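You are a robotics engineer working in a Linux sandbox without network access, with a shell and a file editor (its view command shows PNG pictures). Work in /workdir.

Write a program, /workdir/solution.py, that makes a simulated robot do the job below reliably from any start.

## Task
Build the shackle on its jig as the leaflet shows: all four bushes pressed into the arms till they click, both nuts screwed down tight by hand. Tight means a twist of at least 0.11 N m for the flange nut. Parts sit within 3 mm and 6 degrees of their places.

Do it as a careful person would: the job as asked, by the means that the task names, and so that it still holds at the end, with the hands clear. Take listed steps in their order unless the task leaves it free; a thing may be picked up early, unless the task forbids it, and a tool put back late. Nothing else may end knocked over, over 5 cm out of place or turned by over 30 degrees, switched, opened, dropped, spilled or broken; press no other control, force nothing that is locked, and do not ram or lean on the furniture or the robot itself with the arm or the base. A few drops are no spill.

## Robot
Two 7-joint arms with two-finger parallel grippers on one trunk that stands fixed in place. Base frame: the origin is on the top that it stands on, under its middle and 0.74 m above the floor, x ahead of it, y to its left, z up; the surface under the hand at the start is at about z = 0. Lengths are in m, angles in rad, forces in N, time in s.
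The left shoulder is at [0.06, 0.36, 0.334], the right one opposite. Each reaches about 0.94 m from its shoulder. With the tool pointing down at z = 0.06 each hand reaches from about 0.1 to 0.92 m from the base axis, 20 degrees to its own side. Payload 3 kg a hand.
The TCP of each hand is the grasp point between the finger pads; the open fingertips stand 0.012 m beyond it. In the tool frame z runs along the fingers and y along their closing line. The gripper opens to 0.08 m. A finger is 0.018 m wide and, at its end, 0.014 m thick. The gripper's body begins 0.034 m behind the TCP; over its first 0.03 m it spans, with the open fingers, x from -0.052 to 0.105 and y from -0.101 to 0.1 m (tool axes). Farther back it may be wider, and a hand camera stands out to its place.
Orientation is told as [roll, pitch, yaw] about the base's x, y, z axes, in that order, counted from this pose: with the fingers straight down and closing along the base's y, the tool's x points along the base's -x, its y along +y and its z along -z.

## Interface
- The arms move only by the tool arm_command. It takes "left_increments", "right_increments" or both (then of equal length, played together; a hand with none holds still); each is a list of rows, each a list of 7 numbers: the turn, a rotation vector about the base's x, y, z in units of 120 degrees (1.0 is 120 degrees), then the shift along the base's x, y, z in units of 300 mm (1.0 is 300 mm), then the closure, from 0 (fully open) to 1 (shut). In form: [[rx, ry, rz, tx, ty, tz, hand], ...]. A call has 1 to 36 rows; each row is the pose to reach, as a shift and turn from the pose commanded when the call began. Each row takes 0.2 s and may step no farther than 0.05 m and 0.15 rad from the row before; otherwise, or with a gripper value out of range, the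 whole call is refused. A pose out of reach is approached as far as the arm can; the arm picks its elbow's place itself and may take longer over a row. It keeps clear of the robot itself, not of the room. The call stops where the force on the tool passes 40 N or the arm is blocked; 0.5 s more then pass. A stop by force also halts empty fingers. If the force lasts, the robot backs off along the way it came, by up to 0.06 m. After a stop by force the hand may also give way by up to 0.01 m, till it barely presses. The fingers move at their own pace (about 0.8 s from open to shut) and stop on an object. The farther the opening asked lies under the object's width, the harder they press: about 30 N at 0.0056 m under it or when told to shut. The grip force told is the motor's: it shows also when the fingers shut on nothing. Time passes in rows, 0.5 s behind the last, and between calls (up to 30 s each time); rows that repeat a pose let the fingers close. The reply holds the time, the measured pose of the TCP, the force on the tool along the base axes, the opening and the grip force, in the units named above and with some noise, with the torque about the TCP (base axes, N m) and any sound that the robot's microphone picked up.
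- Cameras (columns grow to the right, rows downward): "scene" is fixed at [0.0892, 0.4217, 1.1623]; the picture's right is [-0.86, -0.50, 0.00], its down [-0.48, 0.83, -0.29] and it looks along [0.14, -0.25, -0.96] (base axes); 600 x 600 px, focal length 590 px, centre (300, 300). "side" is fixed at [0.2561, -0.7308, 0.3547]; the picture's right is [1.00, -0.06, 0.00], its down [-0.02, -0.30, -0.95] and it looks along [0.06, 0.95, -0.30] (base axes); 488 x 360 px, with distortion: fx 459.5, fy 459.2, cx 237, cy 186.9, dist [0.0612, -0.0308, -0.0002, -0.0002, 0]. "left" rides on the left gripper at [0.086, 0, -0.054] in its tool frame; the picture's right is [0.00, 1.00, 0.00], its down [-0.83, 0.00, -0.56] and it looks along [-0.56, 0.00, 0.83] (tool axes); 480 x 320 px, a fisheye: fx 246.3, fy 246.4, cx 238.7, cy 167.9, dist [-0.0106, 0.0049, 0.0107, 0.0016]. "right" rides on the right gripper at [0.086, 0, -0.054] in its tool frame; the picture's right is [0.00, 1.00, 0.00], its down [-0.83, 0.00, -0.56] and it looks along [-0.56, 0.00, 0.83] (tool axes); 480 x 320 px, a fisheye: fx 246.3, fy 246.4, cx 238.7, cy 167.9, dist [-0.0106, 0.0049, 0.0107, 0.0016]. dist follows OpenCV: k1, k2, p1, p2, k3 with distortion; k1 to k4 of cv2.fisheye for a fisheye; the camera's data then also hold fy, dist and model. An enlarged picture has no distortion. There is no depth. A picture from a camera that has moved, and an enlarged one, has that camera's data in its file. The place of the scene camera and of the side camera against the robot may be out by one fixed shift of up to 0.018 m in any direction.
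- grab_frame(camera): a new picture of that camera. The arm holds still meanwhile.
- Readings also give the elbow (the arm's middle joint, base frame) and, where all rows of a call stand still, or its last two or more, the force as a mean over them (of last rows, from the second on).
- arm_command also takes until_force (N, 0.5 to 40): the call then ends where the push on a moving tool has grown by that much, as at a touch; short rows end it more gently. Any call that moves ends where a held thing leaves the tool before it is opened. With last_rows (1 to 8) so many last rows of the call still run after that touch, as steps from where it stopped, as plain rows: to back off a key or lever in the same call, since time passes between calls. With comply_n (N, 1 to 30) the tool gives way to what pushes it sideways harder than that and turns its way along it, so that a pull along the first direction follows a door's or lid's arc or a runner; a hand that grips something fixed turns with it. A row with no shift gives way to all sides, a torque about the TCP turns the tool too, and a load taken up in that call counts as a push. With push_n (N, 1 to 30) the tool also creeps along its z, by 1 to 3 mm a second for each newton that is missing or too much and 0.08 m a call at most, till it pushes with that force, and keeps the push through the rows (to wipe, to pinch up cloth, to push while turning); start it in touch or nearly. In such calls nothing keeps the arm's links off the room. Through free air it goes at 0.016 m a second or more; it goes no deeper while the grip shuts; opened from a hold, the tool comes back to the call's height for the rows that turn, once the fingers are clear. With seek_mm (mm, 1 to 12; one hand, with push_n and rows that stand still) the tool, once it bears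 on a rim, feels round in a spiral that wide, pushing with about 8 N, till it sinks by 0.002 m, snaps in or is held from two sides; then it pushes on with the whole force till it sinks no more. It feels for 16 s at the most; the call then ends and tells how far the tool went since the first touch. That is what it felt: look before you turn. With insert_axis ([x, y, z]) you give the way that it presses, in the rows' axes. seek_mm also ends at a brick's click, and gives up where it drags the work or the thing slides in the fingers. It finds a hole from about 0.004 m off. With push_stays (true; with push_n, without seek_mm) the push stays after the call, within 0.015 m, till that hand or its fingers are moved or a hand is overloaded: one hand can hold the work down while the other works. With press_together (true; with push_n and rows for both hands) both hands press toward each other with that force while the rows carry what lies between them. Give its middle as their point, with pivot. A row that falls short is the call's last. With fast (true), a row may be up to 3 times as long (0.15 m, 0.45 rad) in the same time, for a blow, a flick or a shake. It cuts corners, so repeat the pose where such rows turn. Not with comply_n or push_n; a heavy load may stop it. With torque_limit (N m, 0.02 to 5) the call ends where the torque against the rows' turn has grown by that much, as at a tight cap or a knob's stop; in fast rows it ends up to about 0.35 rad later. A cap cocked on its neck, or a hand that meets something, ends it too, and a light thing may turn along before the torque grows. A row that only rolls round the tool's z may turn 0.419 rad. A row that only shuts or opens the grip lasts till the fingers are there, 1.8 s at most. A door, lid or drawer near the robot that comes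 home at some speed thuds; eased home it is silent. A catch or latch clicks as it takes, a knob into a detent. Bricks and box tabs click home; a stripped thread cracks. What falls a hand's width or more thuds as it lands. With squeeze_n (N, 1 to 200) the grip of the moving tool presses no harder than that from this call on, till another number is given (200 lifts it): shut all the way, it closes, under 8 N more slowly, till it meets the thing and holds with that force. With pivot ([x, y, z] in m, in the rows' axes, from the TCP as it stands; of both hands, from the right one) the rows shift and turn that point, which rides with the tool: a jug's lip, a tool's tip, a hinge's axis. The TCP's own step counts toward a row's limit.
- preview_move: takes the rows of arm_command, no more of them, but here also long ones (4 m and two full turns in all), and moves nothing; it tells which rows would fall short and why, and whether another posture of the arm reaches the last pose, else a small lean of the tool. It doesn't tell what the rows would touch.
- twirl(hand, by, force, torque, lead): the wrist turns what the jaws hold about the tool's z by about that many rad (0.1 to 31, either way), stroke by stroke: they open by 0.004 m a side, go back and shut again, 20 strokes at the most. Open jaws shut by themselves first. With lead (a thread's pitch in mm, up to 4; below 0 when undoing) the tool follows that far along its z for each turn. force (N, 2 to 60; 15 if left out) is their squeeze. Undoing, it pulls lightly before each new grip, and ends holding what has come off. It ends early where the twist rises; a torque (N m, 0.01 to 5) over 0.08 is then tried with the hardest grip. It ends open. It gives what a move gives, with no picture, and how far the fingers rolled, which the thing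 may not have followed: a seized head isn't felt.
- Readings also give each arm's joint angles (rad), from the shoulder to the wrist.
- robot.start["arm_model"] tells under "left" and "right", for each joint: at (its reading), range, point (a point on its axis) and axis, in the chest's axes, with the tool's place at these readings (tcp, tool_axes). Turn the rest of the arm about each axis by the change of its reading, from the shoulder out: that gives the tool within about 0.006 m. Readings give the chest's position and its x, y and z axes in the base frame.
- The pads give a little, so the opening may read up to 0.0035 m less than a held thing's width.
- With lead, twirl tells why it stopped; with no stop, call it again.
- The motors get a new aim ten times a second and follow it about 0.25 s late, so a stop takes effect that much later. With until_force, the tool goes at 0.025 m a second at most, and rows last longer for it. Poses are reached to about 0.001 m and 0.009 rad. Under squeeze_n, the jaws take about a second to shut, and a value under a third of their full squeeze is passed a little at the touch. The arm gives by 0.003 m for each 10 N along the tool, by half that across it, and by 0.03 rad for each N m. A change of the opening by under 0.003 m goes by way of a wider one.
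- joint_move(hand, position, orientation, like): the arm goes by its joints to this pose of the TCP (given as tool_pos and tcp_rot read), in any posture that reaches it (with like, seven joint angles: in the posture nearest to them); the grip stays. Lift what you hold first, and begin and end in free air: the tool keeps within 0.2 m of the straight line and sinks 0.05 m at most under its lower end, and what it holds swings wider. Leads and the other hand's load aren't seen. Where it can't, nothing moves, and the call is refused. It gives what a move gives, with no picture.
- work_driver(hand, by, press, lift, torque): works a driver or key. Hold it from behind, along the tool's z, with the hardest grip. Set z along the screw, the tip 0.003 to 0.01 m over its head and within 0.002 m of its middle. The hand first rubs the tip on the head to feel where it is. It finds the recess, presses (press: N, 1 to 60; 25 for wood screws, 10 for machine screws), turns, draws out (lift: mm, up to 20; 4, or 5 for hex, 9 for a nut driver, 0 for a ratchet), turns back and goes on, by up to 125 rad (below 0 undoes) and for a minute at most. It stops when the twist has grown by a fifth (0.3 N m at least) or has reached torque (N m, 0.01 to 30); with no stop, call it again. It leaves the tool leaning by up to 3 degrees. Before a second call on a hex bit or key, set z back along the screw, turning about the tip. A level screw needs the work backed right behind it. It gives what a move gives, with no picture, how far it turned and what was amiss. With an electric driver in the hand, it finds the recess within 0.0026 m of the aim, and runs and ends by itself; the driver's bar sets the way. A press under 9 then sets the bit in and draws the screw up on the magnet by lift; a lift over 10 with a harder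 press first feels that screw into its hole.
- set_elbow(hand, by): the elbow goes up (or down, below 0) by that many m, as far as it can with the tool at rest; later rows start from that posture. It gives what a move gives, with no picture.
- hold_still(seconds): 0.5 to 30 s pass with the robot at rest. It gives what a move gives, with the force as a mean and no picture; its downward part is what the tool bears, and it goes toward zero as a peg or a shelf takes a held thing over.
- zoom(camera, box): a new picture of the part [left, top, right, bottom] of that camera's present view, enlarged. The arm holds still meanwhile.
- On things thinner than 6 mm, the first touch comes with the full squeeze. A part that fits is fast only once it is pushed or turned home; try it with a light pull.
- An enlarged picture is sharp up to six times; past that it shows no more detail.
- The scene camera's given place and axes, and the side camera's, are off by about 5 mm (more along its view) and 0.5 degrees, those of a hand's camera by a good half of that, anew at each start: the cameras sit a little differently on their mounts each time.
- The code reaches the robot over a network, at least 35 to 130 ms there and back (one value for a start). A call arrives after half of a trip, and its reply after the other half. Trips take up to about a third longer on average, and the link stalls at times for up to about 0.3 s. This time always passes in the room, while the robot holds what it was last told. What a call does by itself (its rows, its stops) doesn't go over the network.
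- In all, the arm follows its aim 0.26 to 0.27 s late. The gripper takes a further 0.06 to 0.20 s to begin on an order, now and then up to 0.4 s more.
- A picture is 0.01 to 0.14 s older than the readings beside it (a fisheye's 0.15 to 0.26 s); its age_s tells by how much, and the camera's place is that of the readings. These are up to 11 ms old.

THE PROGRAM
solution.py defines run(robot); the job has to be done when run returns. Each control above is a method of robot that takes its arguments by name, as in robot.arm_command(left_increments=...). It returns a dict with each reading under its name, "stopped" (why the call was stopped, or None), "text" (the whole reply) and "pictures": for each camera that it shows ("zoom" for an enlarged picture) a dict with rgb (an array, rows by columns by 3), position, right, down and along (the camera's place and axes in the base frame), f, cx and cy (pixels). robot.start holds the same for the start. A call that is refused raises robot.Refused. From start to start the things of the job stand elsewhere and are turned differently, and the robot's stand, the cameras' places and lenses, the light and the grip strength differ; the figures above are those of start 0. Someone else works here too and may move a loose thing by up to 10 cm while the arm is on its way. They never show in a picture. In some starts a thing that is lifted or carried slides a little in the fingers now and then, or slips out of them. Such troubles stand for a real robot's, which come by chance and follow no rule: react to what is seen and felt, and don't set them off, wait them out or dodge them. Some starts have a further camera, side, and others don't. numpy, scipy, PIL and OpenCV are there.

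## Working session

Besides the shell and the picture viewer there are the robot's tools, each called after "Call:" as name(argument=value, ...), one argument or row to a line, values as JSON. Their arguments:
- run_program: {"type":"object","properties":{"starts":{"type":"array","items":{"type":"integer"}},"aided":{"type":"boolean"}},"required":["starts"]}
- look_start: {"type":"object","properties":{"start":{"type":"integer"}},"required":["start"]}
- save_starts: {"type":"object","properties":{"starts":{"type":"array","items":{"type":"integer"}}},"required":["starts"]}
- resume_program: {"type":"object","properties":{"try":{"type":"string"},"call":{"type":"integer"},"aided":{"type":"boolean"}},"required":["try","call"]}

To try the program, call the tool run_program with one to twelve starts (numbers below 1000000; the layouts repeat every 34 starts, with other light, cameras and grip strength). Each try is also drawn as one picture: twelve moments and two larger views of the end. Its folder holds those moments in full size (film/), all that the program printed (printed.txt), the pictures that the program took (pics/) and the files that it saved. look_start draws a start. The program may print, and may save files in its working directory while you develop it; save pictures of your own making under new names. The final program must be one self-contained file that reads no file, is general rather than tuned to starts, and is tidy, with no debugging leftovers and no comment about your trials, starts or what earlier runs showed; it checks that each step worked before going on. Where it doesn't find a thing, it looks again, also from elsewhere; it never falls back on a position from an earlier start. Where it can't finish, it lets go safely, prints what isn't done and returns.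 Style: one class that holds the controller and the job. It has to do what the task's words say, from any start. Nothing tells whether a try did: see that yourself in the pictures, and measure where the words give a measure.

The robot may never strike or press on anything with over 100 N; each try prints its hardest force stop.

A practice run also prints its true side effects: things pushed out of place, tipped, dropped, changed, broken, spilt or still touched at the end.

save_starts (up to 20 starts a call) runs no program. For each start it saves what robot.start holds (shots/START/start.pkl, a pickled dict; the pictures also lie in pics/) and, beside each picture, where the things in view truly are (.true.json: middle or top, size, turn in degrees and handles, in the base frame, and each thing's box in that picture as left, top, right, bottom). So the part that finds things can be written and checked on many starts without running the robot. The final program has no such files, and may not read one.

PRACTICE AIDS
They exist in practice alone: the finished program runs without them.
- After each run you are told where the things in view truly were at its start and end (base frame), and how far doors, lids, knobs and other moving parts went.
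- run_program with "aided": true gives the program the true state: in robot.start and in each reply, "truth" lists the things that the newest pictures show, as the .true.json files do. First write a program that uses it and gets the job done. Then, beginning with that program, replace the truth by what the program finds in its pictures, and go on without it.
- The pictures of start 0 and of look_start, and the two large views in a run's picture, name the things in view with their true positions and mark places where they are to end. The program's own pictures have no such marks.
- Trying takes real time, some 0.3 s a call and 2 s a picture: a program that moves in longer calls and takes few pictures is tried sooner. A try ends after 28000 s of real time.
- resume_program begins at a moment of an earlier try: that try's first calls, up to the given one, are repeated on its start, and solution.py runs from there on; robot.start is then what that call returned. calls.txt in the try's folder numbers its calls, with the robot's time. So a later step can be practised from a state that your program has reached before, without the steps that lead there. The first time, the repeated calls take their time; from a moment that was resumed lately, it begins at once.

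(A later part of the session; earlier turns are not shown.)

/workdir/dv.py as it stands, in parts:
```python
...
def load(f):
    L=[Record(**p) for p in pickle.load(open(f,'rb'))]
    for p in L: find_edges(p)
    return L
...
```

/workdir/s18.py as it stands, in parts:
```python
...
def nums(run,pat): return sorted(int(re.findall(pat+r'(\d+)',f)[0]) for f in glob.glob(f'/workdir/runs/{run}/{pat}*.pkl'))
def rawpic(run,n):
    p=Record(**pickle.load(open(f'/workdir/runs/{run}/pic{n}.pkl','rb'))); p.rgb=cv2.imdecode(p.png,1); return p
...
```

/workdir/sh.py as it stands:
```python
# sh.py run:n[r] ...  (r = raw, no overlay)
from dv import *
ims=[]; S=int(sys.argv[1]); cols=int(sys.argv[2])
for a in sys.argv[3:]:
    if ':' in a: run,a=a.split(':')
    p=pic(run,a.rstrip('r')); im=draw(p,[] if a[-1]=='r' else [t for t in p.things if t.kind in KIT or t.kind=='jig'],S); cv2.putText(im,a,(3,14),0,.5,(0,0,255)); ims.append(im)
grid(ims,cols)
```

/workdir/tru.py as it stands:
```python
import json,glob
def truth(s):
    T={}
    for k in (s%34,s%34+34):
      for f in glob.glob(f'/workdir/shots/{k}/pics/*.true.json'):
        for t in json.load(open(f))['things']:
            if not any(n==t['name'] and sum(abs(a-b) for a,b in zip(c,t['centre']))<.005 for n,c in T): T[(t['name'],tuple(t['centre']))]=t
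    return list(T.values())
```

Call:
run_program(
  starts=[106,107,108,110,113,125,130,135,111,114],
  aided=true,
)

```text
start 106: the program ran to its end; ended at 1469 s after 765 calls; force stops 0; side effects: none; picture: runs/039_start106/film.png
truly, at the start (base frame, m): shackle arm middle [0.423, 0.361, 0.027], turned -77.0 degrees; shackle arm middle [0.371, -0.203, 0.027], turned -91.0 degrees; shackle bolt middle [0.316, 0.08, 0.058], turned 115.0 degrees; shackle bolt middle [0.224, -0.038, 0.046], turned 28.0 degrees; twin spacer middle [0.335, -0.079, 0.019], turned -14.0 degrees; flanged bush middle [0.284, 0.388, 0.022], turned -153.0 degrees; flanged bush middle [0.24, 0.333, 0.022], turned -83.0 degrees; flanged bush middle [0.169, -0.238, 0.01], turned -75.0 degrees; flanged bush middle [0.342, -0.353, 0.01], turned -95.0 degrees; flange nut middle [0.18, 0.235, 0.007], turned 48.0 degrees; flange nut middle [0.206, -0.172, 0.019], turned -20.0 degrees; leaflet middle [0.58, -0.053, 0.133], turned -87.0 degrees; spacer kit board middle [0.299, -0.201, 0.01], turned -91.0 degrees; bolt kit board middle [0.353, 0.345, 0.01], turned -77.0 degrees
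truly, at the end (base frame, m): shackle arm middle [0.3, 0.05, 0.075], turned -90.0 degrees; shackle arm middle [0.3, 0.05, 0.031], turned -90.0 degrees; shackle bolt middle [0.3, -0.005, 0.058], turned 84.0 degrees; shackle bolt middle [0.3, 0.105, 0.058], turned 24.0 degrees; twin spacer middle [0.3, 0.05, 0.057], turned -90.0 degrees; flanged bush middle [0.3, -0.005, 0.08], turned 146.0 degrees; flanged bush middle [0.3, 0.105, 0.08], turned 123.0 degrees; flanged bush middle [0.3, 0.105, 0.036], turned -132.0 degrees; flanged bush middle [0.3, -0.005, 0.036], turned 19.0 degrees; flange nut middle [0.3, 0.105, 0.097], turned 145.0 degrees; flange nut middle [0.3, -0.005, 0.097], turned -37.0 degrees
Trying again: the spacer has slipped out of the fingers.
Trying again: the spacer is not where it was.
Trying again: the spacer is not where it was.
Trying again: the bush has slipped out of the fingers.
Trying again: the nut has slipped out of the fingers.
The shackle is built.
1468.7 311 371 MB

start 107: the program ran to its end; ended at 1621 s after 939 calls; force stops 2, the hardest at 44 N; side effects: none; picture: runs/039_start107/film.png
truly, at the start (base frame, m): shackle arm middle [0.422, 0.277, 0.027], turned -85.0 degrees; shackle arm middle [0.427, -0.228, 0.027], turned -76.0 degrees; shackle bolt middle [0.316, 0.187, 0.058], turned -178.0 degrees; shackle bolt middle [0.439, -0.07, 0.046], turned -2.0 degrees; twin spacer middle [0.313, -0.432, 0.011], turned -117.0 degrees; flanged bush middle [0.218, 0.318, 0.01], turned 102.0 degrees; flanged bush middle [0.16, 0.247, 0.01], turned -132.0 degrees; flanged bush middle [0.36, -0.236, 0.022], turned 18.0 degrees; flanged bush middle [0.416, -0.373, 0.01], turned 73.0 degrees; flange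 nut middle [0.269, 0.062, 0.019], turned -173.0 degrees; flange nut middle [0.245, -0.228, 0.019], turned 29.0 degrees; leaflet middle [0.612, 0.115, 0.133], turned -90.0 degrees; spacer kit board middle [0.357, -0.246, 0.01], turned -76.0 degrees; bolt kit board middle [0.35, 0.271, 0.01], turned -85.0 degrees
truly, at the end (base frame, m): shackle arm middle [0.3, 0.0, 0.031], turned -90.0 degrees; shackle arm middle [0.301, -0.002, 0.075], turned -90.0 degrees; shackle bolt middle [0.3, -0.056, 0.058], turned 30.0 degrees; shackle bolt middle [0.3, 0.054, 0.058], turned 30.0 degrees; twin spacer middle [0.3, -0.001, 0.057], turned -90.0 degrees; flanged bush middle [0.379, -0.075, 0.012], turned 128.0 degrees; flanged bush middle [0.301, -0.056, 0.08], turned -18.0 degrees; flanged bush middle [0.3, -0.055, 0.036], turned 48.0 degrees; flanged bush middle [0.3, 0.055, 0.036], turned 130.0 degrees; flange nut middle [0.443, 0.095, 0.007], turned -178.0 degrees; flange nut middle [0.245, -0.228, 0.019], turned 29.0 degrees
Trying again: the bolt has slipped out of the fingers.
Trying again: the arm has slipped out of the fingers.
Trying again: the bush has slipped out of the fingers.
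Trying again: the bush is not where it was.
Trying again: the bush has not clicked home.
Trying again: the bush has not clicked home.
Trying again: the bush has not clicked home.
Trying again: the bush has not clicked home.
Trying again: the bush has not clicked home.
Trying again: the bush has not clicked home.
Trying again: the bush has not clicked home.
Given up, as the bush has not clicked home. Not built in: bush, nut, nut
1621.1 316 315 MB

start 108: the program ran to its end; ended at 1445 s after 858 calls; force stops 0; side effects: none; picture: runs/039_start108/film.png
truly, at the start (base frame, m): shackle arm middle [0.444, 0.134, 0.027], turned -95.0 degrees; shackle arm middle [0.35, -0.371, 0.027], turned -73.0 degrees; shackle bolt middle [0.157, -0.076, 0.046], turned -118.0 degrees; shackle bolt middle [0.346, 0.318, 0.01], turned 149.0 degrees; twin spacer middle [0.389, -0.141, 0.018], turned -47.0 degrees; flanged bush middle [0.207, 0.311, 0.01], turned -93.0 degrees; flanged bush middle [0.2, 0.153, 0.01], turned 85.0 degrees; flanged bush middle [0.238, -0.425, 0.022], turned -7.0 degrees; flanged bush middle [0.23, -0.587, 0.01], turned 96.0 degrees; flange nut middle [0.116, 0.068, 0.007], turned 166.0 degrees; flange nut middle [0.251, -0.364, 0.019], turned -120.0 degrees; leaflet middle [0.625, -0.124, 0.133], turned -88.0 degrees; spacer kit board middle [0.281, -0.392, 0.01], turned -73.0 degrees; bolt kit board middle [0.372, 0.141, 0.01], turned -95.0 degrees
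truly, at the end (base frame, m): shackle arm middle [0.3, -0.101, 0.075], turned -90.0 degrees; shackle arm middle [0.3, -0.101, 0.031], turned -90.0 degrees; shackle bolt middle [0.3, -0.155, 0.058], turned 30.0 degrees; shackle bolt middle [0.3, -0.045, 0.058], turned 90.0 degrees; twin spacer middle [0.301, -0.101, 0.057], turned 90.0 degrees; flanged bush middle [0.3, -0.156, 0.036], turned 174.0 degrees; flanged bush middle [0.435, 0.146, 0.026], turned -165.0 degrees; flanged bush middle [0.301, -0.046, 0.036], turned -31.0 degrees; flanged bush middle [0.23, -0.587, 0.01], turned 96.0 degrees; flange nut middle [0.116, 0.068, 0.007], turned 166.0 degrees; flange nut middle [0.251, -0.364, 0.019], turned -120.0 degrees
Trying again: the bolt has slipped out of the fingers.
Trying again: the bush has slipped out of the fingers.
Trying again: the bush is not on its bolt.
Trying again: the bush does not go on.
Trying again: the bush does not go on.
Trying again: the bush does not go on.
Trying again: the bush does not go on.
Trying again: the bush does not go on.
Trying again: the bush does not go on.
Trying again: the bush does not go on.
Trying again: the bush does not go on.
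Given up, as the bush does not go on. Not built in: bush, bush, nut, nut
While withdrawing: the bush has slipped out of the fingers.
1444.7 296 407 MB

start 110: the program ran to its end; ended at 2398 s after 1200 calls; force stops 0; side effects: none; picture: runs/039_start110/film.png
truly, at the start (base frame, m): shackle arm middle [0.352, 0.507, 0.027], turned -80.0 degrees; shackle arm middle [0.442, -0.03, 0.027], turned -87.0 degrees; shackle bolt middle [0.192, 0.238, 0.046], turned -108.0 degrees; shackle bolt middle [0.156, 0.123, 0.046], turned -14.0 degrees; twin spacer middle [0.397, 0.172, 0.011], turned 87.0 degrees; flanged bush middle [0.202, 0.583, 0.022], turned -59.0 degrees; flanged bush middle [0.187, 0.505, 0.022], turned -89.0 degrees; flanged bush middle [0.171, -0.057, 0.01], turned -107.0 degrees; flanged bush middle [0.308, -0.146, 0.022], turned 60.0 degrees; flange nut middle [0.38, 0.318, 0.007], turned 49.0 degrees; flange nut middle [0.221, 0.036, 0.007], turned -19.0 degrees; bolt kit board middle [0.281, 0.494, 0.01], turned -80.0 degrees; leaflet middle [0.625, 0.235, 0.133], turned -87.0 degrees; spacer kit board middle [0.37, -0.033, 0.01], turned -87.0 degrees
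truly, at the end (base frame, m): shackle arm middle [0.3, 0.2, 0.075], turned 90.0 degrees; shackle arm middle [0.3, 0.2, 0.031], turned -90.0 degrees; shackle bolt middle [0.3, 0.255, 0.058], turned -36.0 degrees; shackle bolt middle [0.3, 0.145, 0.058], turned 144.0 degrees; twin spacer middle [0.3, 0.2, 0.057], turned -90.0 degrees; flanged bush middle [0.3, 0.145, 0.08], turned -150.0 degrees; flanged bush middle [0.3, 0.255, 0.08], turned -163.0 degrees; flanged bush middle [0.3, 0.255, 0.036], turned -109.0 degrees; flanged bush middle [0.299, 0.145, 0.036], turned -121.0 degrees; flange nut middle [0.3, 0.145, 0.097], turned -153.0 degrees; flange nut middle [0.3, 0.255, 0.097], turned -156.0 degrees
Trying again: the bolt has slipped out of the fingers.
Trying again: the bolt has slipped out of the fingers.
Trying again: the bolt has slipped out of the fingers.
Trying again: the fingers did not get the bolt.
Trying again: the bolt does not go on.
Trying again: the arm has slipped out of the fingers.
Trying again: the bush is not where it was.
Trying again: the spacer has slipped out of the fingers.
Trying again: the arm has slipped out of the fingers.
Trying again: the bush has slipped out of the fingers.
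Trying again: the nut has slipped out of the fingers.
The shackle is built.
2397.7 473 362 MB

start 113: the program ran to its end; ended at 1645 s after 752 calls; force stops 0; side effects: none; picture: runs/039_start113/film.png
truly, at the start (base frame, m): shackle arm middle [0.445, 0.357, 0.027], turned -89.0 degrees; shackle arm middle [0.366, -0.167, 0.027], turned -70.0 degrees; shackle bolt middle [0.185, 0.241, 0.046], turned 51.0 degrees; shackle bolt middle [0.379, 0.368, 0.058], turned 119.0 degrees; twin spacer middle [0.388, 0.116, 0.018], turned -146.0 degrees; flanged bush middle [0.318, 0.41, 0.022], turned 0.0 degrees; flanged bush middle [0.23, 0.381, 0.014], turned 92.0 degrees; flanged bush middle [0.255, -0.168, 0.022], turned -37.0 degrees; flanged bush middle [0.27, -0.258, 0.022], turned 109.0 degrees; flange nut middle [0.277, 0.312, 0.019], turned -116.0 degrees; flange nut middle [0.148, 0.13, 0.007], turned -26.0 degrees; leaflet middle [0.614, -0.016, 0.133], turned -93.0 degrees; bolt kit board middle [0.373, 0.356, 0.01], turned -89.0 degrees
truly, at the end (base frame, m): shackle arm middle [0.3, 0.1, 0.031], turned -90.0 degrees; shackle arm middle [0.3, 0.1, 0.075], turned -90.0 degrees; shackle bolt middle [0.3, 0.155, 0.058], turned 84.0 degrees; shackle bolt middle [0.3, 0.045, 0.058], turned -156.0 degrees; twin spacer middle [0.3, 0.1, 0.057], turned -90.0 degrees; flanged bush middle [0.3, 0.045, 0.036], turned -55.0 degrees; flanged bush middle [0.3, 0.045, 0.08], turned -157.0 degrees; flanged bush middle [0.3, 0.155, 0.08], turned -45.0 degrees; flanged bush middle [0.3, 0.155, 0.036], turned 130.0 degrees; flange nut middle [0.3, 0.155, 0.097], turned -36.0 degrees; flange nut middle [0.3, 0.045, 0.097], turned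 -155.0 degrees
Trying again: the bolt has slipped out of the fingers.
Trying again: the bolt has slipped out of the fingers.
Trying again: the bush has slipped out of the fingers.
Trying again: the nut has slipped out of the fingers.
The shackle is built.
1644.5 319 366 MB

start 125: the program ran to its end; ended at 1853 s after 804 calls; force stops 0; side effects: none; picture: runs/039_start125/film.png
truly, at the start (base frame, m): shackle arm middle [0.444, 0.168, 0.027], turned -91.0 degrees; shackle arm middle [0.426, -0.38, 0.027], turned -97.0 degrees; shackle bolt middle [0.176, -0.107, 0.01], turned -53.0 degrees; shackle bolt middle [0.296, -0.114, 0.058], turned 59.0 degrees; twin spacer middle [0.227, -0.293, 0.018], turned 149.0 degrees; flanged bush middle [0.343, 0.204, 0.022], turned -92.0 degrees; flanged bush middle [0.154, 0.177, 0.01], turned -27.0 degrees; flanged bush middle [0.32, -0.348, 0.022], turned 63.0 degrees; flanged bush middle [0.351, -0.419, 0.022], turned -63.0 degrees; flange nut middle [0.275, 0.079, 0.019], turned 102.0 degrees; flange nut middle [0.17, -0.149, 0.007], turned 135.0 degrees; leaflet middle [0.626, -0.208, 0.133], turned -98.0 degrees; spacer kit board middle [0.355, -0.371, 0.01], turned -97.0 degrees; bolt kit board middle [0.372, 0.17, 0.01], turned -91.0 degrees
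truly, at the end (base frame, m): shackle arm middle [0.3, -0.1, 0.075], turned -90.0 degrees; shackle arm middle [0.3, -0.1, 0.031], turned -90.0 degrees; shackle bolt middle [0.3, -0.045, 0.058], turned -156.0 degrees; shackle bolt middle [0.3, -0.155, 0.058], turned -36.0 degrees; twin spacer middle [0.3, -0.1, 0.057], turned 90.0 degrees; flanged bush middle [0.3, -0.045, 0.036], turned -160.0 degrees; flanged bush middle [0.3, -0.045, 0.08], turned 143.0 degrees; flanged bush middle [0.3, -0.155, 0.08], turned 90.0 degrees; flanged bush middle [0.3, -0.155, 0.036], turned -38.0 degrees; flange nut middle [0.3, -0.045, 0.097], turned 83.0 degrees; flange nut middle [0.3, -0.155, 0.097], turned -94.0 degrees
Trying again: the bush has slipped out of the fingers.
Trying again: the bush has slipped out of the fingers.
Trying again: the spacer has slipped out of the fingers.
Trying again: the arm has slipped out of the fingers.
The shackle is built.
1852.9 456 344 MB

start 130: the program ran to its end; ended at 1447 s after 674 calls; force stops 0; side effects: none; picture: runs/039_start130/film.png
truly, at the start (base frame, m): shackle arm middle [0.425, 0.301, 0.027], turned -90.0 degrees; shackle arm middle [0.435, -0.211, 0.027], turned -86.0 degrees; shackle bolt middle [0.161, 0.162, 0.046], turned 86.0 degrees; shackle bolt middle [0.363, 0.17, 0.046], turned -41.0 degrees; twin spacer middle [0.458, 0.022, 0.011], turned 80.0 degrees; flanged bush middle [0.269, 0.472, 0.01], turned 156.0 degrees; flanged bush middle [0.299, 0.281, 0.022], turned -40.0 degrees; flanged bush middle [0.264, -0.17, 0.022], turned -155.0 degrees; flanged bush middle [0.289, -0.321, 0.022], turned -176.0 degrees; flange nut middle [0.328, 0.232, 0.019], turned -102.0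 degrees; flange nut middle [0.16, -0.114, 0.007], turned -85.0 degrees; leaflet middle [0.637, -0.018, 0.133], turned -89.0 degrees; bolt kit board middle [0.353, 0.301, 0.01], turned -90.0 degrees; spacer kit board middle [0.363, -0.216, 0.01], turned -86.0 degrees
truly, at the end (base frame, m): shackle arm middle [0.3, 0.05, 0.031], turned -90.0 degrees; shackle arm middle [0.3, 0.05, 0.075], turned -90.0 degrees; shackle bolt middle [0.3, 0.105, 0.058], turned 144.0 degrees; shackle bolt middle [0.3, -0.005, 0.058], turned -35.0 degrees; twin spacer middle [0.3, 0.05, 0.057], turned 90.0 degrees; flanged bush middle [0.3, -0.005, 0.036], turned 93.0 degrees; flanged bush middle [0.3, 0.105, 0.036], turned -42.0 degrees; flanged bush middle [0.3, 0.105, 0.08], turned -38.0 degrees; flanged bush middle [0.3, -0.005, 0.08], turned -177.0 degrees; flange nut middle [0.3, -0.005, 0.097], turned -154.0 degrees; flange nut middle [0.3, 0.105, 0.097], turned -36.0 degrees
Trying again: the bolt has slipped out of the fingers.
Trying again: the bolt is not where it was.
Trying again: the bush has slipped out of the fingers.
Trying again: the nut is not where it was.
The shackle is built.
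1447.0 376 364 MB

start 135: the program ran to its end; ended at 1962 s after 1015 calls; force stops 0; side effects: none; picture: runs/039_start135/film.png
truly, at the start (base frame, m): shackle arm middle [0.403, 0.141, 0.027], turned -93.0 degrees; shackle arm middle [0.389, -0.432, 0.027], turned -105.0 degrees; shackle bolt middle [0.346, 0.014, 0.046], turned 3.0 degrees; shackle bolt middle [0.466, -0.053, 0.046], turned 106.0 degrees; twin spacer middle [0.16, -0.16, 0.011], turned -103.0 degrees; flanged bush middle [0.161, 0.217, 0.01], turned 61.0 degrees; flanged bush middle [0.26, 0.157, 0.022], turned -93.0 degrees; flanged bush middle [0.206, -0.396, 0.022], turned -163.0 degrees; flanged bush middle [0.281, -0.542, 0.01], turned -32.0 degrees; flange nut middle [0.187, 0.044, 0.007], turned 111.0 degrees; flange nut middle [0.344, -0.317, 0.019], turned 132.0 degrees; leaflet middle [0.648, -0.026, 0.133], turned -92.0 degrees; bolt kit board middle [0.331, 0.144, 0.01], turned -93.0 degrees; spacer kit board middle [0.319, -0.413, 0.01], turned -105.0 degrees
truly, at the end (base frame, m): shackle arm middle [0.3, -0.099, 0.075], turned -90.0 degrees; shackle arm middle [0.3, -0.1, 0.031], turned 90.0 degrees; shackle bolt middle [0.3, -0.155, 0.058], turned -94.0 degrees; shackle bolt middle [0.3, -0.045, 0.058], turned 145.0 degrees; twin spacer middle [0.3, -0.1, 0.057], turned -90.0 degrees; flanged bush middle [0.3, -0.155, 0.036], turned 180.0 degrees; flanged bush middle [0.3, -0.154, 0.08], turned -94.0 degrees; flanged bush middle [0.3, -0.044, 0.08], turned -173.0 degrees; flanged bush middle [0.3, -0.045, 0.036], turned 131.0 degrees; flange nut middle [0.3, -0.155, 0.097], turned 26.0 degrees; flange nut middle [0.3, -0.045, 0.097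], turned 26.0 degrees
Trying again: the arm has slipped out of the fingers.
Trying again: the arm has slipped out of the fingers.
Trying again: the arm has shifted in the fingers.
Trying again: the spacer has slipped out of the fingers.
Trying again: the bush has slipped out of the fingers.
Trying again: the nut has slipped out of the fingers.
Trying again: the nut has slipped out of the fingers.
The shackle is built.
1961.6 735 366 MB

start 111: the program ran to its end; ended at 2563 s after 1654 calls; force stops 4, the hardest at 43 N; side effects: none; picture: runs/039_start111/film.png
truly, at the start (base frame, m): shackle arm middle [0.431, 0.341, 0.027], turned -87.0 degrees; shackle arm middle [0.416, -0.133, 0.027], turned -91.0 degrees; shackle bolt middle [0.488, 0.405, 0.046], turned 132.0 degrees; shackle bolt middle [0.286, 0.497, 0.046], turned 5.0 degrees; twin spacer middle [0.387, 0.125, 0.018], turned 152.0 degrees; flanged bush middle [0.241, 0.412, 0.022], turned 69.0 degrees; flanged bush middle [0.329, 0.266, 0.022], turned -37.0 degrees; flanged bush middle [0.171, -0.196, 0.01], turned -5.0 degrees; flanged bush middle [0.244, -0.313, 0.01], turned 57.0 degrees; flange nut middle [0.285, 0.224, 0.019], turned -177.0 degrees; flange nut middle [0.306, -0.048, 0.019], turned 74.0 degrees; leaflet middle [0.631, 0.016, 0.133], turned -96.0 degrees; spacer kit board middle [0.344, -0.133, 0.01], turned -91.0 degrees; bolt kit board middle [0.359, 0.338, 0.01], turned -87.0 degrees
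truly, at the end (base frame, m): shackle arm middle [0.3, 0.1, 0.075], turned -90.0 degrees; shackle arm middle [0.3, 0.1, 0.031], turned -90.0 degrees; shackle bolt middle [0.3, 0.044, 0.058], turned -30.0 degrees; shackle bolt middle [0.3, 0.154, 0.058], turned 150.0 degrees; twin spacer middle [0.301, 0.099, 0.057], turned -90.0 degrees; flanged bush middle [0.3, 0.045, 0.08], turned -18.0 degrees; flanged bush middle [0.217, -0.079, 0.012], turned 104.0 degrees; flanged bush middle [0.3, 0.155, 0.036], turned -125.0 degrees; flanged bush middle [0.301, 0.045, 0.036], turned 126.0 degrees; flange nut middle [0.285, 0.224, 0.019], turned -177.0 degrees; flange nut middle [0.306, -0.048, 0.019], turned 74.0 degrees
Trying again: the bolt has slipped out of the fingers.
Trying again: the bolt does not go on.
Trying again: the bolt does not go on.
Trying again: the bolt does not go on.
Trying again: the bolt does not go on.
Trying again: the bolt has slipped out of the fingers.
Trying again: the bush has slipped out of the fingers.
Trying again: the spacer has slipped out of the fingers.
Trying again: the spacer is not where it was.
Trying again: the arm has slipped out of the fingers.
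Trying again: the bush has not clicked home.
Trying again: the arm is not where it was.
Trying again: the arm is not where it was.
Trying again: the arm is not where it was.
Trying again: the arm is not where it was.
Trying again: the arm is not where it was.
Trying again: the arm is not where it was.
Trying again: the arm is not where it was.
Trying again: the arm is not where it was.
Given up, as the arm is not where it was. Not built in: bush, nut, nut
2563.2 658 380 MB

start 114: the program ran to its end; ended at 1925 s after 1123 calls; force stops 0; side effects: none; picture: runs/039_start114/film.png
truly, at the start (base frame, m): shackle arm middle [0.382, 0.041, 0.027], turned -98.0 degrees; shackle arm middle [0.424, -0.476, 0.027], turned -98.0 degrees; shackle bolt middle [0.193, 0.173, 0.046], turned -166.0 degrees; shackle bolt middle [0.306, 0.143, 0.058], turned 67.0 degrees; twin spacer middle [0.412, -0.194, 0.011], turned -135.0 degrees; flanged bush middle [0.256, 0.165, 0.022], turned -14.0 degrees; flanged bush middle [0.177, 0.066, 0.01], turned 106.0 degrees; flanged bush middle [0.18, -0.46, 0.01], turned -16.0 degrees; flanged bush middle [0.295, -0.528, 0.022], turned 3.0 degrees; flange nut middle [0.197, -0.043, 0.019], turned 27.0 degrees; flange nut middle [0.354, -0.421, 0.019], turned -131.0 degrees; spacer kit board middle [0.352, -0.466, 0.01], turned -98.0 degrees; leaflet middle [0.637, -0.3, 0.133], turned -95.0 degrees; bolt kit board middle [0.311, 0.051, 0.01], turned -98.0 degrees
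truly, at the end (base frame, m): shackle arm middle [0.37, -0.204, 0.018], turned -91.0 degrees; shackle arm middle [0.424, -0.476, 0.027], turned -98.0 degrees; shackle bolt middle [0.373, -0.149, 0.017], turned -142.0 degrees; shackle bolt middle [0.373, -0.259, 0.017], turned 100.0 degrees; twin spacer middle [0.301, -0.198, 0.031], turned -89.0 degrees; flanged bush middle [0.256, 0.165, 0.022], turned -14.0 degrees; flanged bush middle [0.375, -0.149, 0.017], turned 75.0 degrees; flanged bush middle [0.18, -0.46, 0.01], turned -16.0 degrees; flanged bush middle [0.374, -0.259, 0.017], turned 110.0 degrees; flange nut middle [0.197, -0.043, 0.019], turned 27.0 degrees; flange nut middle [0.354, -0.421, 0.019], turned -131.0 degrees
Trying again: the arm has slipped out of the fingers.
Trying again: the spacer has slipped out of the fingers.
Trying again: the spacer does not go on.
Trying again: the spacer has slipped out of the fingers.
Trying again: the spacer is not where it was.
Trying again: the spacer is not where it was.
Trying again: no loose spacer is to be seen.
Trying again: no loose spacer is to be seen.
Trying again: no loose spacer is to be seen.
Trying again: no loose spacer is to be seen.
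Given up, as no loose spacer is to be seen. Not built in: spacer, arm, bush, bush, nut, nut
1925.2 988 371 MB
```

```bash
cd /workdir; grep -n "DROP\|TROUBLE" runs/039_start107/log.txt | cut -c1-120; awk '/DROP step 9/{f=1} f' runs/039_start107/log.txt | cut -c1-190 | head -70
```

```text
19:#141 DROP step 0 bolt [-10.67  11.01   4.25]
20:#143 TROUBLE step 0 the bolt has slipped out of the fingers
52:#267 DROP step 2 arm [54.9   4.46  6.15]
53:#269 TROUBLE step 2 the arm has slipped out of the fingers
131:#562 DROP step 7 bush [ 5.36  6.55 20.72]
132:#564 TROUBLE step 7 the bush has slipped out of the fingers
139:#627 TROUBLE step 7 the bush is not where it was
161:#730 TROUBLE step 7 the bush has not clicked home
174:#758 TROUBLE step 7 the bush has not clicked home
187:#787 TROUBLE step 7 the bush has not clicked home
200:#816 TROUBLE step 7 the bush has not clicked home
213:#848 TROUBLE step 7 the bush has not clicked home
226:#877 TROUBLE step 7 the bush has not clicked home
239:#906 TROUBLE step 7 the bush has not clicked home
252:#935 TROUBLE step 7 the bush has not clicked home
```

```bash
cd /workdir && sed -n 118,175p runs/039_start107/log.txt | cut -c1-190; awk '$1>=690 && $1<=712' runs/039_start107/texts.txt | cut -c1-250
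```

```text
#528 t809 c0.2 inspect arm [428.95  -1.53   0.08] lean0.1 yaw98.9 d[-0.15 -0.17  0.04] clear0.35
#528 t809 c1.0 plan_pick right w22.1 tilt0 rel0 cost1.29
#534 t816 c0.0 take arm True 22.3
#539 t824 c0.5 check_grip [ 0.26 -0.21 -0.15] [ 0.   0.7 -0. ] clear0.24
  #544 touch4 [ 0.09 -0.24 69.1 ] miss [ 0.24  0.03 13.13]
#544 t832 c0.1 put_on 
checkpoint 546
#546 t835 c4.7 plan_pick right w30 tilt10 rel10 cost2.81
#550 t847 c0.3 inspect bush [217.68 318.43   0.  ] lean0.0 yaw0.0 d[0.35 0.7  0.  ] clear0.55
#550 t847 c4.6 plan_pick right w30 tilt10 rel10 cost2.05
#554 t856 c0.1 inspect bush [217.71 318.41   0.  ] lean0.0 yaw0.0 d[ 0.03 -0.02  0.  ] clear0.49
#554 t856 c4.4 plan_pick right w30 tilt10 rel10 cost2.06
#558 t865 c0.0 take bush True 28.2
#562 DROP step 7 bush [ 5.36  6.55 20.72]
#564 TROUBLE step 7 the bush has slipped out of the fingers
#615 t936 c10.0 find_loose_parts ji0:0.70 le63:0.55 sp0:0.48 bo0:0.48 bo0:0.46 bo0:0.46 sp0:0.28 ar0:0.38 bu0:0.45 bu0:0.45 ar0:0.24 nu0:0.64 bu0:0.63 nu0:0.61 bu68:0.47
checkpoint 615
#615 t936 c1.7 plan_pick left w30 tilt50 rel50 cost2.30
#622 t963 c0.3 inspect bush [160.16 246.93   0.  ] lean0.0 yaw-0.0 d[0.1  0.39 0.  ] clear0.56
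#622 t963 c0.9 plan_pick left w30 tilt50 rel50 cost1.48
#627 t968 c0.1 inspect bush [160.16 246.93   0.  ] lean0.0 yaw-0.0 d[0. 0. 0.] clear-0.02
#627 TROUBLE step 7 the bush is not where it was
#673 t1009 c9.0 find_loose_parts ji0:0.70 le63:0.55 sp0:0.48 bo0:0.48 bo0:0.46 bo0:0.46 sp0:0.28 ar0:0.38 bu0:0.45 bu0:0.45 ar0:0.24 nu0:0.72 nu0:0.67 bu0:0.53 bu66:0.48
checkpoint 673
#673 t1009 c1.7 plan_pick right w30 tilt20 rel20 cost2.01
#677 t1029 c0.2 inspect bush [101.41 216.37   0.  ] lean0.0 yaw-0.0 d[ 0.07 -0.01  0.  ] clear0.57
#677 t1029 c1.1 plan_pick right w30 tilt20 rel20 cost1.17
#681 t1035 c0.2 inspect bush [101.42 216.36   0.04] lean0.0 yaw-0.0 d[ 0.01 -0.01  0.03] clear0.47
#681 t1035 c1.6 plan_pick right w30 tilt20 rel20 cost1.17
#685 t1041 c0.0 take bush True 28.4
#691 t1054 c0.4 check_grip [-0.49 -0.05  0.41] [ 0.  -0.1 -0. ] clear0.48
#696 t1062 c0.0 put_on 
  #706 touch8 [-54.7   -0.07 102.5 ] miss [0.07 0.3  4.5 ]
  #707 touch25 [-54.5   -0.27 102.5 ] miss [ 0.27  0.5  14.5 ]
  #708 touch36 [-54.7   -0.17 102.5 ] miss [ 0.17  0.3  14.5 ]
#709 t1099 c0.7 plan_pick right w22.1 tilt0 rel0 cost1.01
#716 t1117 c0.2 inspect arm [300.37   0.09  68.  ] lean0.0 yaw90.0 d[ 0.07  0.31 -0.  ] clear0.28
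#716 t1117 c0.6 plan_pick right w22.1 tilt0 rel0 cost0.16
#721 t1125 c0.2 inspect arm [300.35   0.13  67.99] lean0.0 yaw89.9 d[-0.01  0.05 -0.01] clear0.26
#721 t1125 c0.5 plan_pick right w22.1 tilt0 rel0 cost0.17
#725 t1130 c0.0 take arm True 22.3
#730 t1136 c4.1 centre_arm 
#730 t1136 c5.6 press []
#730 TROUBLE step 7 the bush has not clicked home
checkpoint 730
  #736 touch8 [-54.5   -0.57 102.5 ] miss [0.57 0.5  4.5 ]
  #737 touch25 [-55.    -1.17 102.2 ] miss [ 1.17  0.   14.2 ]
  #738 touch36 [-55.1   -0.07 102.5 ] miss [ 0.07 -0.1  14.5 ]
#739 t1166 c0.9 plan_pick right w22.1 tilt0 rel0 cost1.01
#745 t1184 c0.3 inspect arm [301.3   -0.14  68.01] lean0.0 yaw89.9 d[1.23 0.17 0.  ] clear0.28
#745 t1184 c0.8 plan_pick right w22.1 tilt0 rel0 cost0.17
#749 t1191 c0.3 inspect arm [301.16  -0.22  68.01] lean0.0 yaw89.8 d[-0.13 -0.08  0.  ] clear0.27
#749 t1191 c1.1 plan_pick right w22.1 tilt0 rel0 cost0.17
#753 t1197 c0.0 take arm True 22.4
#758 t1203 c6.0 centre_arm 
#758 t1203 c7.4 press []
#758 TROUBLE step 7 the bush has not clicked home
checkpoint 758
690 hold_still {'seconds': 0.5} 1054.3 right [300.4 -54.6 154.8] [0.2, 0.9, -0.1] 0.0284 
692 arm_command {'right_increments': 5, 'until_force': 7} 1056.4 right [302.8 -53.4 129.1] [-0.1, -0.3, 0.6] 0.0284 
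693 arm_command {'right_increments': 1} 1057.2 right [302.7 -53.1 128.1] [1.3, 0.4, -0.1] 0.0284 
694 arm_command {'right_increments': 9, 'until_force': 7} 1059.6 right [302.9 -54.4 118.9] [-0.8, 0.6, 0.3] 0.0284 
695 arm_command {'right_increments': 3, 'until_force': 7} 1060.8 right [302.6 -54.3 106. ] [0.2, -0.1, 0.3] 0.0284 
696 arm_command {'right_increments': 4, 'until_force': 4} 1062.2 right [301.6 -54.6 102.4] [-0.1, -0.2, -1.0] 0.0284 
697 arm_command {'right_increments': 2} 1063.4 right [301.6 -54.6 102.4] [-0.3, -0.1, 0.0] 0.0392 
698 arm_command {'right_increments': 5} 1065.0 right [317.  -45.4 148.4] [-0.8, -0.3, 0.1] 0.0392 
699 preview_move ok
700 arm_command {'right_increments': 24} 1071.5 right [ 297.2 -553.9  224.8] [-0.1, 0.2, 0.8] 0.0392 
701 arm_command {'right_increments': 22} 1076.5 right [ 140.8 -820.2  401. ] [-0.3, 0.0, -1.0] 0.0392 
702 preview_move ok
703 arm_command {'left_increments': 28} 1083.3 left [299.  -55.8 195.1] [0.2, 0.1, 0.8] 0.0153 
704 arm_command {'left_increments': 2} 1084.3 left [299.  -55.8 195.1] [0.1, 0.3, -0.2] 0.0153 
705 arm_command {'left_increments': 15, 'until_force': 5} 1087.9 left [300.2 -54.3 120.5] [-0.7, -0.1, 0.0] 0.0153 
706 arm_command {'left_increments': 19, 'until_force': 8} 1092.3 left [300.1 -55.  102.5] [0.5, -0.1, 0.1] 0.0153 stopped in row 19 (left hand): the force on the tool changed by as much as was asked; the commanded pose now lies on the row's line, as 
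707 arm_command {'left_increments': 13, 'until_force': 25} 1095.0 left [300.3 -54.8 102.5] [0.5, 0.0, 2.0] 0.0153 stopped in row 10 (left hand): the force on the tool changed by as much as was asked; the commanded pose now lies on the row's line, as 
708 arm_command {'left_increments': 13, 'until_force': 36} 1098.0 left [300.2 -55.  102.5] [0.5, 1.4, 4.4] 0.0153 stopped in row 12 (left hand): the force on the tool changed by as much as was asked; the commanded pose now lies on the row's line, as 
709 arm_command {'left_increments': 2} 1099.0 left [299.8 -54.9 194. ] [0.0, -0.5, 0.1] 0.0153 
710 preview_move ok
711 arm_command {'left_increments': 30} 1106.7 left [139.6 821.1 399.3] [0.4, -0.4, -0.1] 0.0153 
712 preview_move ok
```

```bash
cd /workdir && grep -n -o "^[0-9]* .*heard.*" runs/039_start107/texts.txt | sed 's/stopped in.*heard/ heard/' | cut -c1-230; grep -h -B3 " press " runs/039_start1{06,13,25,30}/log.txt | grep -v "^--" | grep "touch\|press" | cut -c1-100 | head -50; grep -h "heard" runs/03[789]*/texts.txt | sed 's/.*heard/heard/' | cut -c1-60 | sort | uniq -c
```

```text
188:268 arm_command {'right_increments': 6} 383.5 right [353.5  -5.  153.6] [-0.4, 0.4, 0.0] 0.0521 heard: thud
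277:387 arm_command {'left_increments': 19, 'until_force': 8} 550.7 left [303.  -59.7  61. ] [-0.3, 0.2, 0.9] 0.0152 heard: snap ; stopped in row 18 (left hand): the force on the tool changed by as much as was asked; the commanded
308:421 arm_command {'right_increments': 19, 'until_force': 8} 612.9 right [303.   59.3  60.8] [0.2, -0.1, 0.8] 0.0148 heard: snap ; stopped in row 18 (right hand): the force on the tool changed by as much as was asked; the comman
417:563 arm_command {'right_increments': 6} 877.3 right [306.5 -47.3 175.3] [0.4, -0.6, 0.5] 0.0602 heard: thud
  #212 touch8 [-59.21  -3.22  61.  ] miss [ 1.03 -0.42  4.94]
#213 t313 c1.0 press ['heard: snap']
  #245 touch8 [59.59 -2.69 61.  ] miss [0.5  0.79 4.94]
#246 t387 c1.0 press ['heard: snap']
  #551 touch8 [-55.51  -0.12 102.5 ] miss [ 0.12 -0.51  4.5 ]
#552 t831 c0.8 press ['heard: snap']
  #652 touch8 [ 54.99   0.41 102.6 ] miss [-0.41 -0.01  4.6 ]
#653 t968 c0.7 press ['heard: snap']
  #467 touch8 [-57.47  -4.72  61.  ] miss [ 0.92 -0.28  4.94]
#468 t755 c0.7 press ['heard: snap']
  #505 touch8 [55.03 -5.69 61.  ] miss [1.31 0.03 4.94]
#506 t830 c1.2 press ['heard: snap']
  #608 touch8 [-54.18  -0.21 102.6 ] miss [0.21 0.82 4.6 ]
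#609 t1033 c0.7 press ['heard: snap']
  #662 touch8 [ 55.22  -0.39 102.5 ] miss [0.39 0.22 4.5 ]
#663 t1189 c1.1 press ['heard: snap']
  #277 touch8 [-54.6   -4.38  60.8 ] miss [-0.01  0.4   4.74]
#278 t440 c0.5 press ['heard: snap']
  #374 touch8 [57.31 -3.75 60.9 ] miss [-0.05  0.11  4.84]
#375 t618 c1.4 press ['heard: snap']
  #672 touch8 [-54.49  -0.88 102.5 ] miss [0.88 0.51 4.5 ]
#673 t1187 c0.9 press ['heard: snap']
  #723 touch8 [ 55.11  -0.55 102.7 ] miss [0.55 0.11 4.7 ]
#724 t1345 c2.3 press ['heard: snap']
  #319 touch8 [-59.9   -3.13  60.8 ] miss [ 0.94 -1.1   4.75]
#320 t485 c0.5 press ['heard: snap']
  #350 touch8 [59.4  -2.48 60.8 ] miss [0.29 0.61 4.75]
#351 t543 c0.8 press ['heard: snap']
  #435 touch8 [-55.2    0.37 102.5 ] miss [-0.37 -0.2   4.5 ]
#436 t689 c1.8 press ['heard: snap']
  #543 touch8 [ 55.1   -1.28 102.3 ] miss [1.28 0.1  4.3 ]
#544 t934 c1.3 press ['heard: snap']
      4 heard: snap ; hardest press of base, trunk or arm so far: 43
      1 heard: snap ; stopped in row 16 (left hand): the force on th
      4 heard: snap ; stopped in row 17 (left hand): the force on th
      9 heard: snap ; stopped in row 17 (right hand): the force on t
     22 heard: snap ; stopped in row 18 (left hand): the force on th
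     27 heard: snap ; stopped in row 18 (right hand): the force on t
     20 heard: snap ; stopped in row 19 (left hand): the force on th
     15 heard: snap ; stopped in row 19 (right hand): the force on t
      1 heard: snap ; stopped in row 20 (left hand): the force on th
      1 heard: snap ; stopped in row 20 (right hand): the force on t
     17 heard: thud
      1 heard: thud ; stopped in row 14 (right hand): the held thing
      1 heard: thud ; stopped in row 25 (left hand): the held thing 
```

```bash
cd /workdir && python - <<'E'
from s18 import *
for run,n in (('039_start107',528),('039_start107',721)):
    p=rawpic(run,n)
    for t in p.truth:
        if 'arm' in t['name'] or 'bush' in t['name']: print(n,{k:v for k,v in t.items() if k not in('box','boxes')})
E
sed -n 44,66p runs/039_start107/log.txt | cut -c1-150;  sed -n 112,118p runs/039_start107/log.txt | cut -c1-150
```

```text
528 {'name': 'shackle arm', 'centre': [0.3, 0.0, 0.031], 'size': [0.146, 0.034, 0.014], 'yaw': -90.0, 'tilt': 0, 'foot_top_z': [0.024, 0.038]}
528 {'name': 'shackle arm', 'centre': [0.429, -0.002, 0.007], 'size': [0.146, 0.034, 0.014], 'yaw': -81.0, 'tilt': 180, 'foot_top_z': [0.0, 0.014]}
528 {'name': 'flanged bush', 'centre': [0.218, 0.318, 0.01], 'size': [0.03, 0.029, 0.02], 'yaw': 102.0, 'tilt': 0, 'foot_top_z': [0.0, 0.02]}
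528 {'name': 'flanged bush', 'centre': [0.16, 0.247, 0.01], 'size': [0.03, 0.029, 0.02], 'yaw': -132.0, 'tilt': 0, 'foot_top_z': [0.0, 0.02]}
528 {'name': 'flanged bush', 'centre': [0.3, -0.055, 0.036], 'size': [0.03, 0.029, 0.02], 'yaw': 48.0, 'tilt': 0, 'foot_top_z': [0.026, 0.046]}
528 {'name': 'flanged bush', 'centre': [0.3, 0.055, 0.036], 'size': [0.03, 0.029, 0.02], 'yaw': 130.0, 'tilt': 0, 'foot_top_z': [0.026, 0.046]}
721 {'name': 'shackle arm', 'centre': [0.3, -0.001, 0.031], 'size': [0.146, 0.034, 0.014], 'yaw': -90.0, 'tilt': 0, 'foot_top_z': [0.024, 0.038]}
721 {'name': 'shackle arm', 'centre': [0.301, -0.001, 0.075], 'size': [0.146, 0.034, 0.014], 'yaw': -90.0, 'tilt': 180, 'foot_top_z': [0.068, 0.082]}
721 {'name': 'flanged bush', 'centre': [0.379, -0.075, 0.012], 'size': [0.03, 0.029, 0.02], 'yaw': 128.0, 'tilt': 66, 'foot_top_z': [-0.009, 0.033]}
721 {'name': 'flanged bush', 'centre': [0.3, -0.056, 0.08], 'size': [0.03, 0.029, 0.02], 'yaw': -12.0, 'tilt': 0, 'foot_top_z': [0.07, 0.09]}
721 {'name': 'flanged bush', 'centre': [0.3, -0.056, 0.036], 'size': [0.03, 0.029, 0.02], 'yaw': 48.0, 'tilt': 0, 'foot_top_z': [0.026, 0.046]}
721 {'name': 'flanged bush', 'centre': [0.3, 0.054, 0.036], 'size': [0.03, 0.029, 0.02], 'yaw': 130.0, 'tilt': 0, 'foot_top_z': [0.026, 0.046]}
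#252 t360 c0.2 inspect bolt [300.3   55.53  12.01] lean0.1 yaw30.0 d[0.17 0.84 0.01] clear0.42
checkpoint 252
#252 t360 c0.7 plan_pick right w22.1 tilt0 rel0 cost1.50
#256 t368 c0.1 inspect arm [ 426.63 -227.92   19.98] lean0.0 yaw104.4 d[ 0.5  -0.11 -0.02] clear0.47
#256 t368 c0.3 plan_pick right w22.1 tilt0 rel0 cost0.65
#260 t372 c0.1 inspect arm [ 426.74 -227.84   20.01] lean0.0 yaw104.4 d[0.11 0.07 0.02] clear0.48
#260 t372 c0.4 plan_pick right w22.1 tilt0 rel0 cost0.65
#264 t376 c0.0 take arm True 22.4
#267 DROP step 2 arm [54.9   4.46  6.15]
#269 TROUBLE step 2 the arm has slipped out of the fingers
#319 t430 c7.8 find_loose_parts ji0:0.70 le63:0.55 sp0:0.48 bo0:0.48 bo0:0.46 bo0:0.46 sp2:0.63 ar0:0.61 ar0:0.53 nu0:0.68 nu0:0.64 bu0:0.64 bu0:0.61 
checkpoint 319
#319 t430 c0.4 plan_pick left w22.1 tilt0 rel0 cost1.63
#324 t446 c0.1 inspect arm [421.36 276.64  19.98] lean0.0 yaw94.6 d[ 0.64 -0.   -0.02] clear0.49
#324 t446 c0.4 plan_pick left w22.1 tilt0 rel0 cost0.78
#329 t450 c0.1 inspect arm [421.43 276.58  19.97] lean0.0 yaw94.6 d[ 0.06 -0.06 -0.  ] clear0.48
#329 t450 c0.4 plan_pick left w22.1 tilt0 rel0 cost0.78
#335 t458 c0.0 take arm True 22.4
#342 t467 c0.3 check_grip [0.09 0.26 0.42] [-0.  -0.   0.1] clear0.38
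  #347 touch4 [-0.33  0.18 23.67] miss [-0.11 -0.29 11.65]
#347 t478 c0.0 put_on 
checkpoint 349
#349 t481 c1.0 plan_pick right w30 tilt10 rel10 cost1.27
  #466 touch2 [   9.79 -148.43   26.2 ] miss [0.08 0.84 7.62]
#519 t788 c7.1 find_loose_parts ji0:0.70 le63:0.55 sp0:0.48 bo0:0.48 bo0:0.46 bo0:0.46 sp0:0.28 ar0:0.38 bu0:0.45 bu0:0.45 ar0:0.60 nu0:0.75 nu0:0.62 
#519 t788 c65.4 slide 
#519 t788 c1.0 plan_pick right w22.1 tilt0 rel0 cost2.15
#524 t804 c0.2 inspect arm [429.1   -1.36   0.05] lean0.0 yaw98.9 d[0.05 0.28 0.05] clear0.35
#524 t804 c0.9 plan_pick right w22.1 tilt0 rel0 cost1.30
#528 t809 c0.2 inspect arm [428.95  -1.53   0.08] lean0.1 yaw98.9 d[-0.15 -0.17  0.04] clear0.35
```

```bash
cd /workdir && python - <<'E'
from s18 import *
for run in sorted(os.listdir('runs')):
    if run[:3]!='039': continue
    seen={}
    for n in nums(run,'pic'):
        d=pickle.load(open(f'/workdir/runs/{run}/pic{n}.pkl','rb'))
        for t in d['truth'] or []:
            if t['name'] in('shackle arm','twin spacer') and t['tilt']>20: seen.setdefault((t['name'],t['tilt']//5*5,tuple(np.round(t['centre'],2))),n)
    print(run,[(n,k[0][-3:],k[1],np.array(k[2])) for k,n in seen.items()])
    print('    ',[l.split()[0]+l.split('press')[1].strip() for l in open(f'runs/{run}/log.txt') if ' press ' in l])
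E
python - <<'E'
import sys; sys.path.insert(0,'/workdir')
from tru import truth
print([(s,t['tilt']) for s in range(34) for t in truth(s) if t['name']=='shackle arm' and t['tilt']>2])
E
```

```text
039_start106 [(269, 'cer', 90, array([0.4 , 0.08, 0.02])), (389, 'cer', 90, array([ 0.47, -0.42,  0.03])), (399, 'cer', 90, array([ 0.47, -0.42,  0.01])), (477, 'cer', 45, array([0.39, 0.  , 0.2 ]))]
     ["#213['heard: snap']", "#246['heard: snap']", "#552['heard: snap']", "#653['heard: snap']"]
039_start107 [(276, 'arm', 180, array([0.45, 0.01, 0.01])), (475, 'arm', 180, array([ 0.43, -0.  ,  0.01])), (539, 'arm', 180, array([ 0.3 , -0.  ,  0.14])), (550, 'arm', 180, array([0.3 , 0.  , 0.08]))]
     ["#388['heard: snap']", "#422['heard: snap']", '#730[]', '#758[]', '#787[]', '#816[]', '#848[]', '#877[]', '#906[]', '#935[]']
039_start108 []
     ["#316['heard: snap']", "#412['heard: snap']", '#502[]']
039_start110 []
     ["#791['heard: snap']", "#827['heard: snap']", "#1081['heard: snap']", "#1116['heard: snap']"]
039_start111 [(1032, 'arm', 180, array([0.39, 0.14, 0.01])), (1089, 'arm', 180, array([0.3 , 0.1 , 0.14])), (1104, 'arm', 180, array([0.3 , 0.1 , 0.08]))]
     ["#835['heard: snap']", "#865['heard: snap']", '#1148[]', '#1163[]', '#1223[]', '#1284[]', '#1345[]', '#1406[]', '#1467[]', '#1528[]', '#1587[]', '#1650[]']
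039_start113 []
     ["#468['heard: snap']", "#506['heard: snap']", "#609['heard: snap']", "#663['heard: snap']"]
039_start114 [(296, 'cer', 90, array([ 0.25, -0.27,  0.02])), (355, 'cer', 95, array([ 0.25, -0.26,  0.02])), (419, 'arm', 100, array([ 0.37, -0.2 ,  0.02])), (419, 'cer', 90, array([ 0.23, -0.26,  0.01])), (593, 'cer', 90, array([ 0.17, -0.19,  0.01])), (663, 'cer', 130, array([ 0.39, -0.  ,  0.22])), (678, 'cer', 180, array([ 0.3 , -0.2 ,  0.14])), (762, 'cer', 180, array([ 0.3 , -0.2 ,  0.03]))]
     ["#236['heard: snap']", "#267['heard: snap']"]
039_start125 [(454, 'arm', 90, array([ 0.51, -0.1 ,  0.02])), (562, 'arm', 90, array([ 0.45, -0.08,  0.02])), (624, 'arm', 45, array([ 0.39, -0.  ,  0.22]))]
     ["#278['heard: snap']", "#375['heard: snap']", "#673['heard: snap']", "#724['heard: snap']"]
039_start130 []
     ["#320['heard: snap']", "#351['heard: snap']", "#436['heard: snap']", "#544['heard: snap']"]
039_start135 [(176, 'arm', 20, array([ 0.24, -0.14,  0.02])), (431, 'cer', 90, array([ 0.26, -0.12,  0.02])), (550, 'cer', 170, array([ 0.24, -0.12,  0.02])), (626, 'cer', 180, array([ 0.3 , -0.1 ,  0.14])), (637, 'cer', 180, array([ 0.3 , -0.1 ,  0.06]))]
     ["#370['heard: snap']", "#404['heard: snap']", "#754['heard: snap']", "#863['heard: snap']"]
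[]
```

```bash
cd /workdir && python sh.py 480 3 039_start107:256r 260r 329r 524r 528r 539r; ls runs/039_start111 | grep pic | sed 's/pic//; s/.pkl//' | sort -n | tr '\n' ' ' | grep -o "10[0-9][0-9] .*" | cut -c1-300
```

```text
1002 1015 1019 1032 1033 1034 1035 1039 1040 1041 1042 1046 1047 1048 1049 1055 1056 1057 1058 1062 1063 1064 1065 1069 1070 1071 1072 1076 1080 1089 1090 1091 1104 1108 1117 1135 1139 1159 1163 1167 1168 1169 1170 1174 1175 1176 1177 1181 1182 1183 1184 1188 1189 1190 1191 1195 1196 1197 1198 1202 
```

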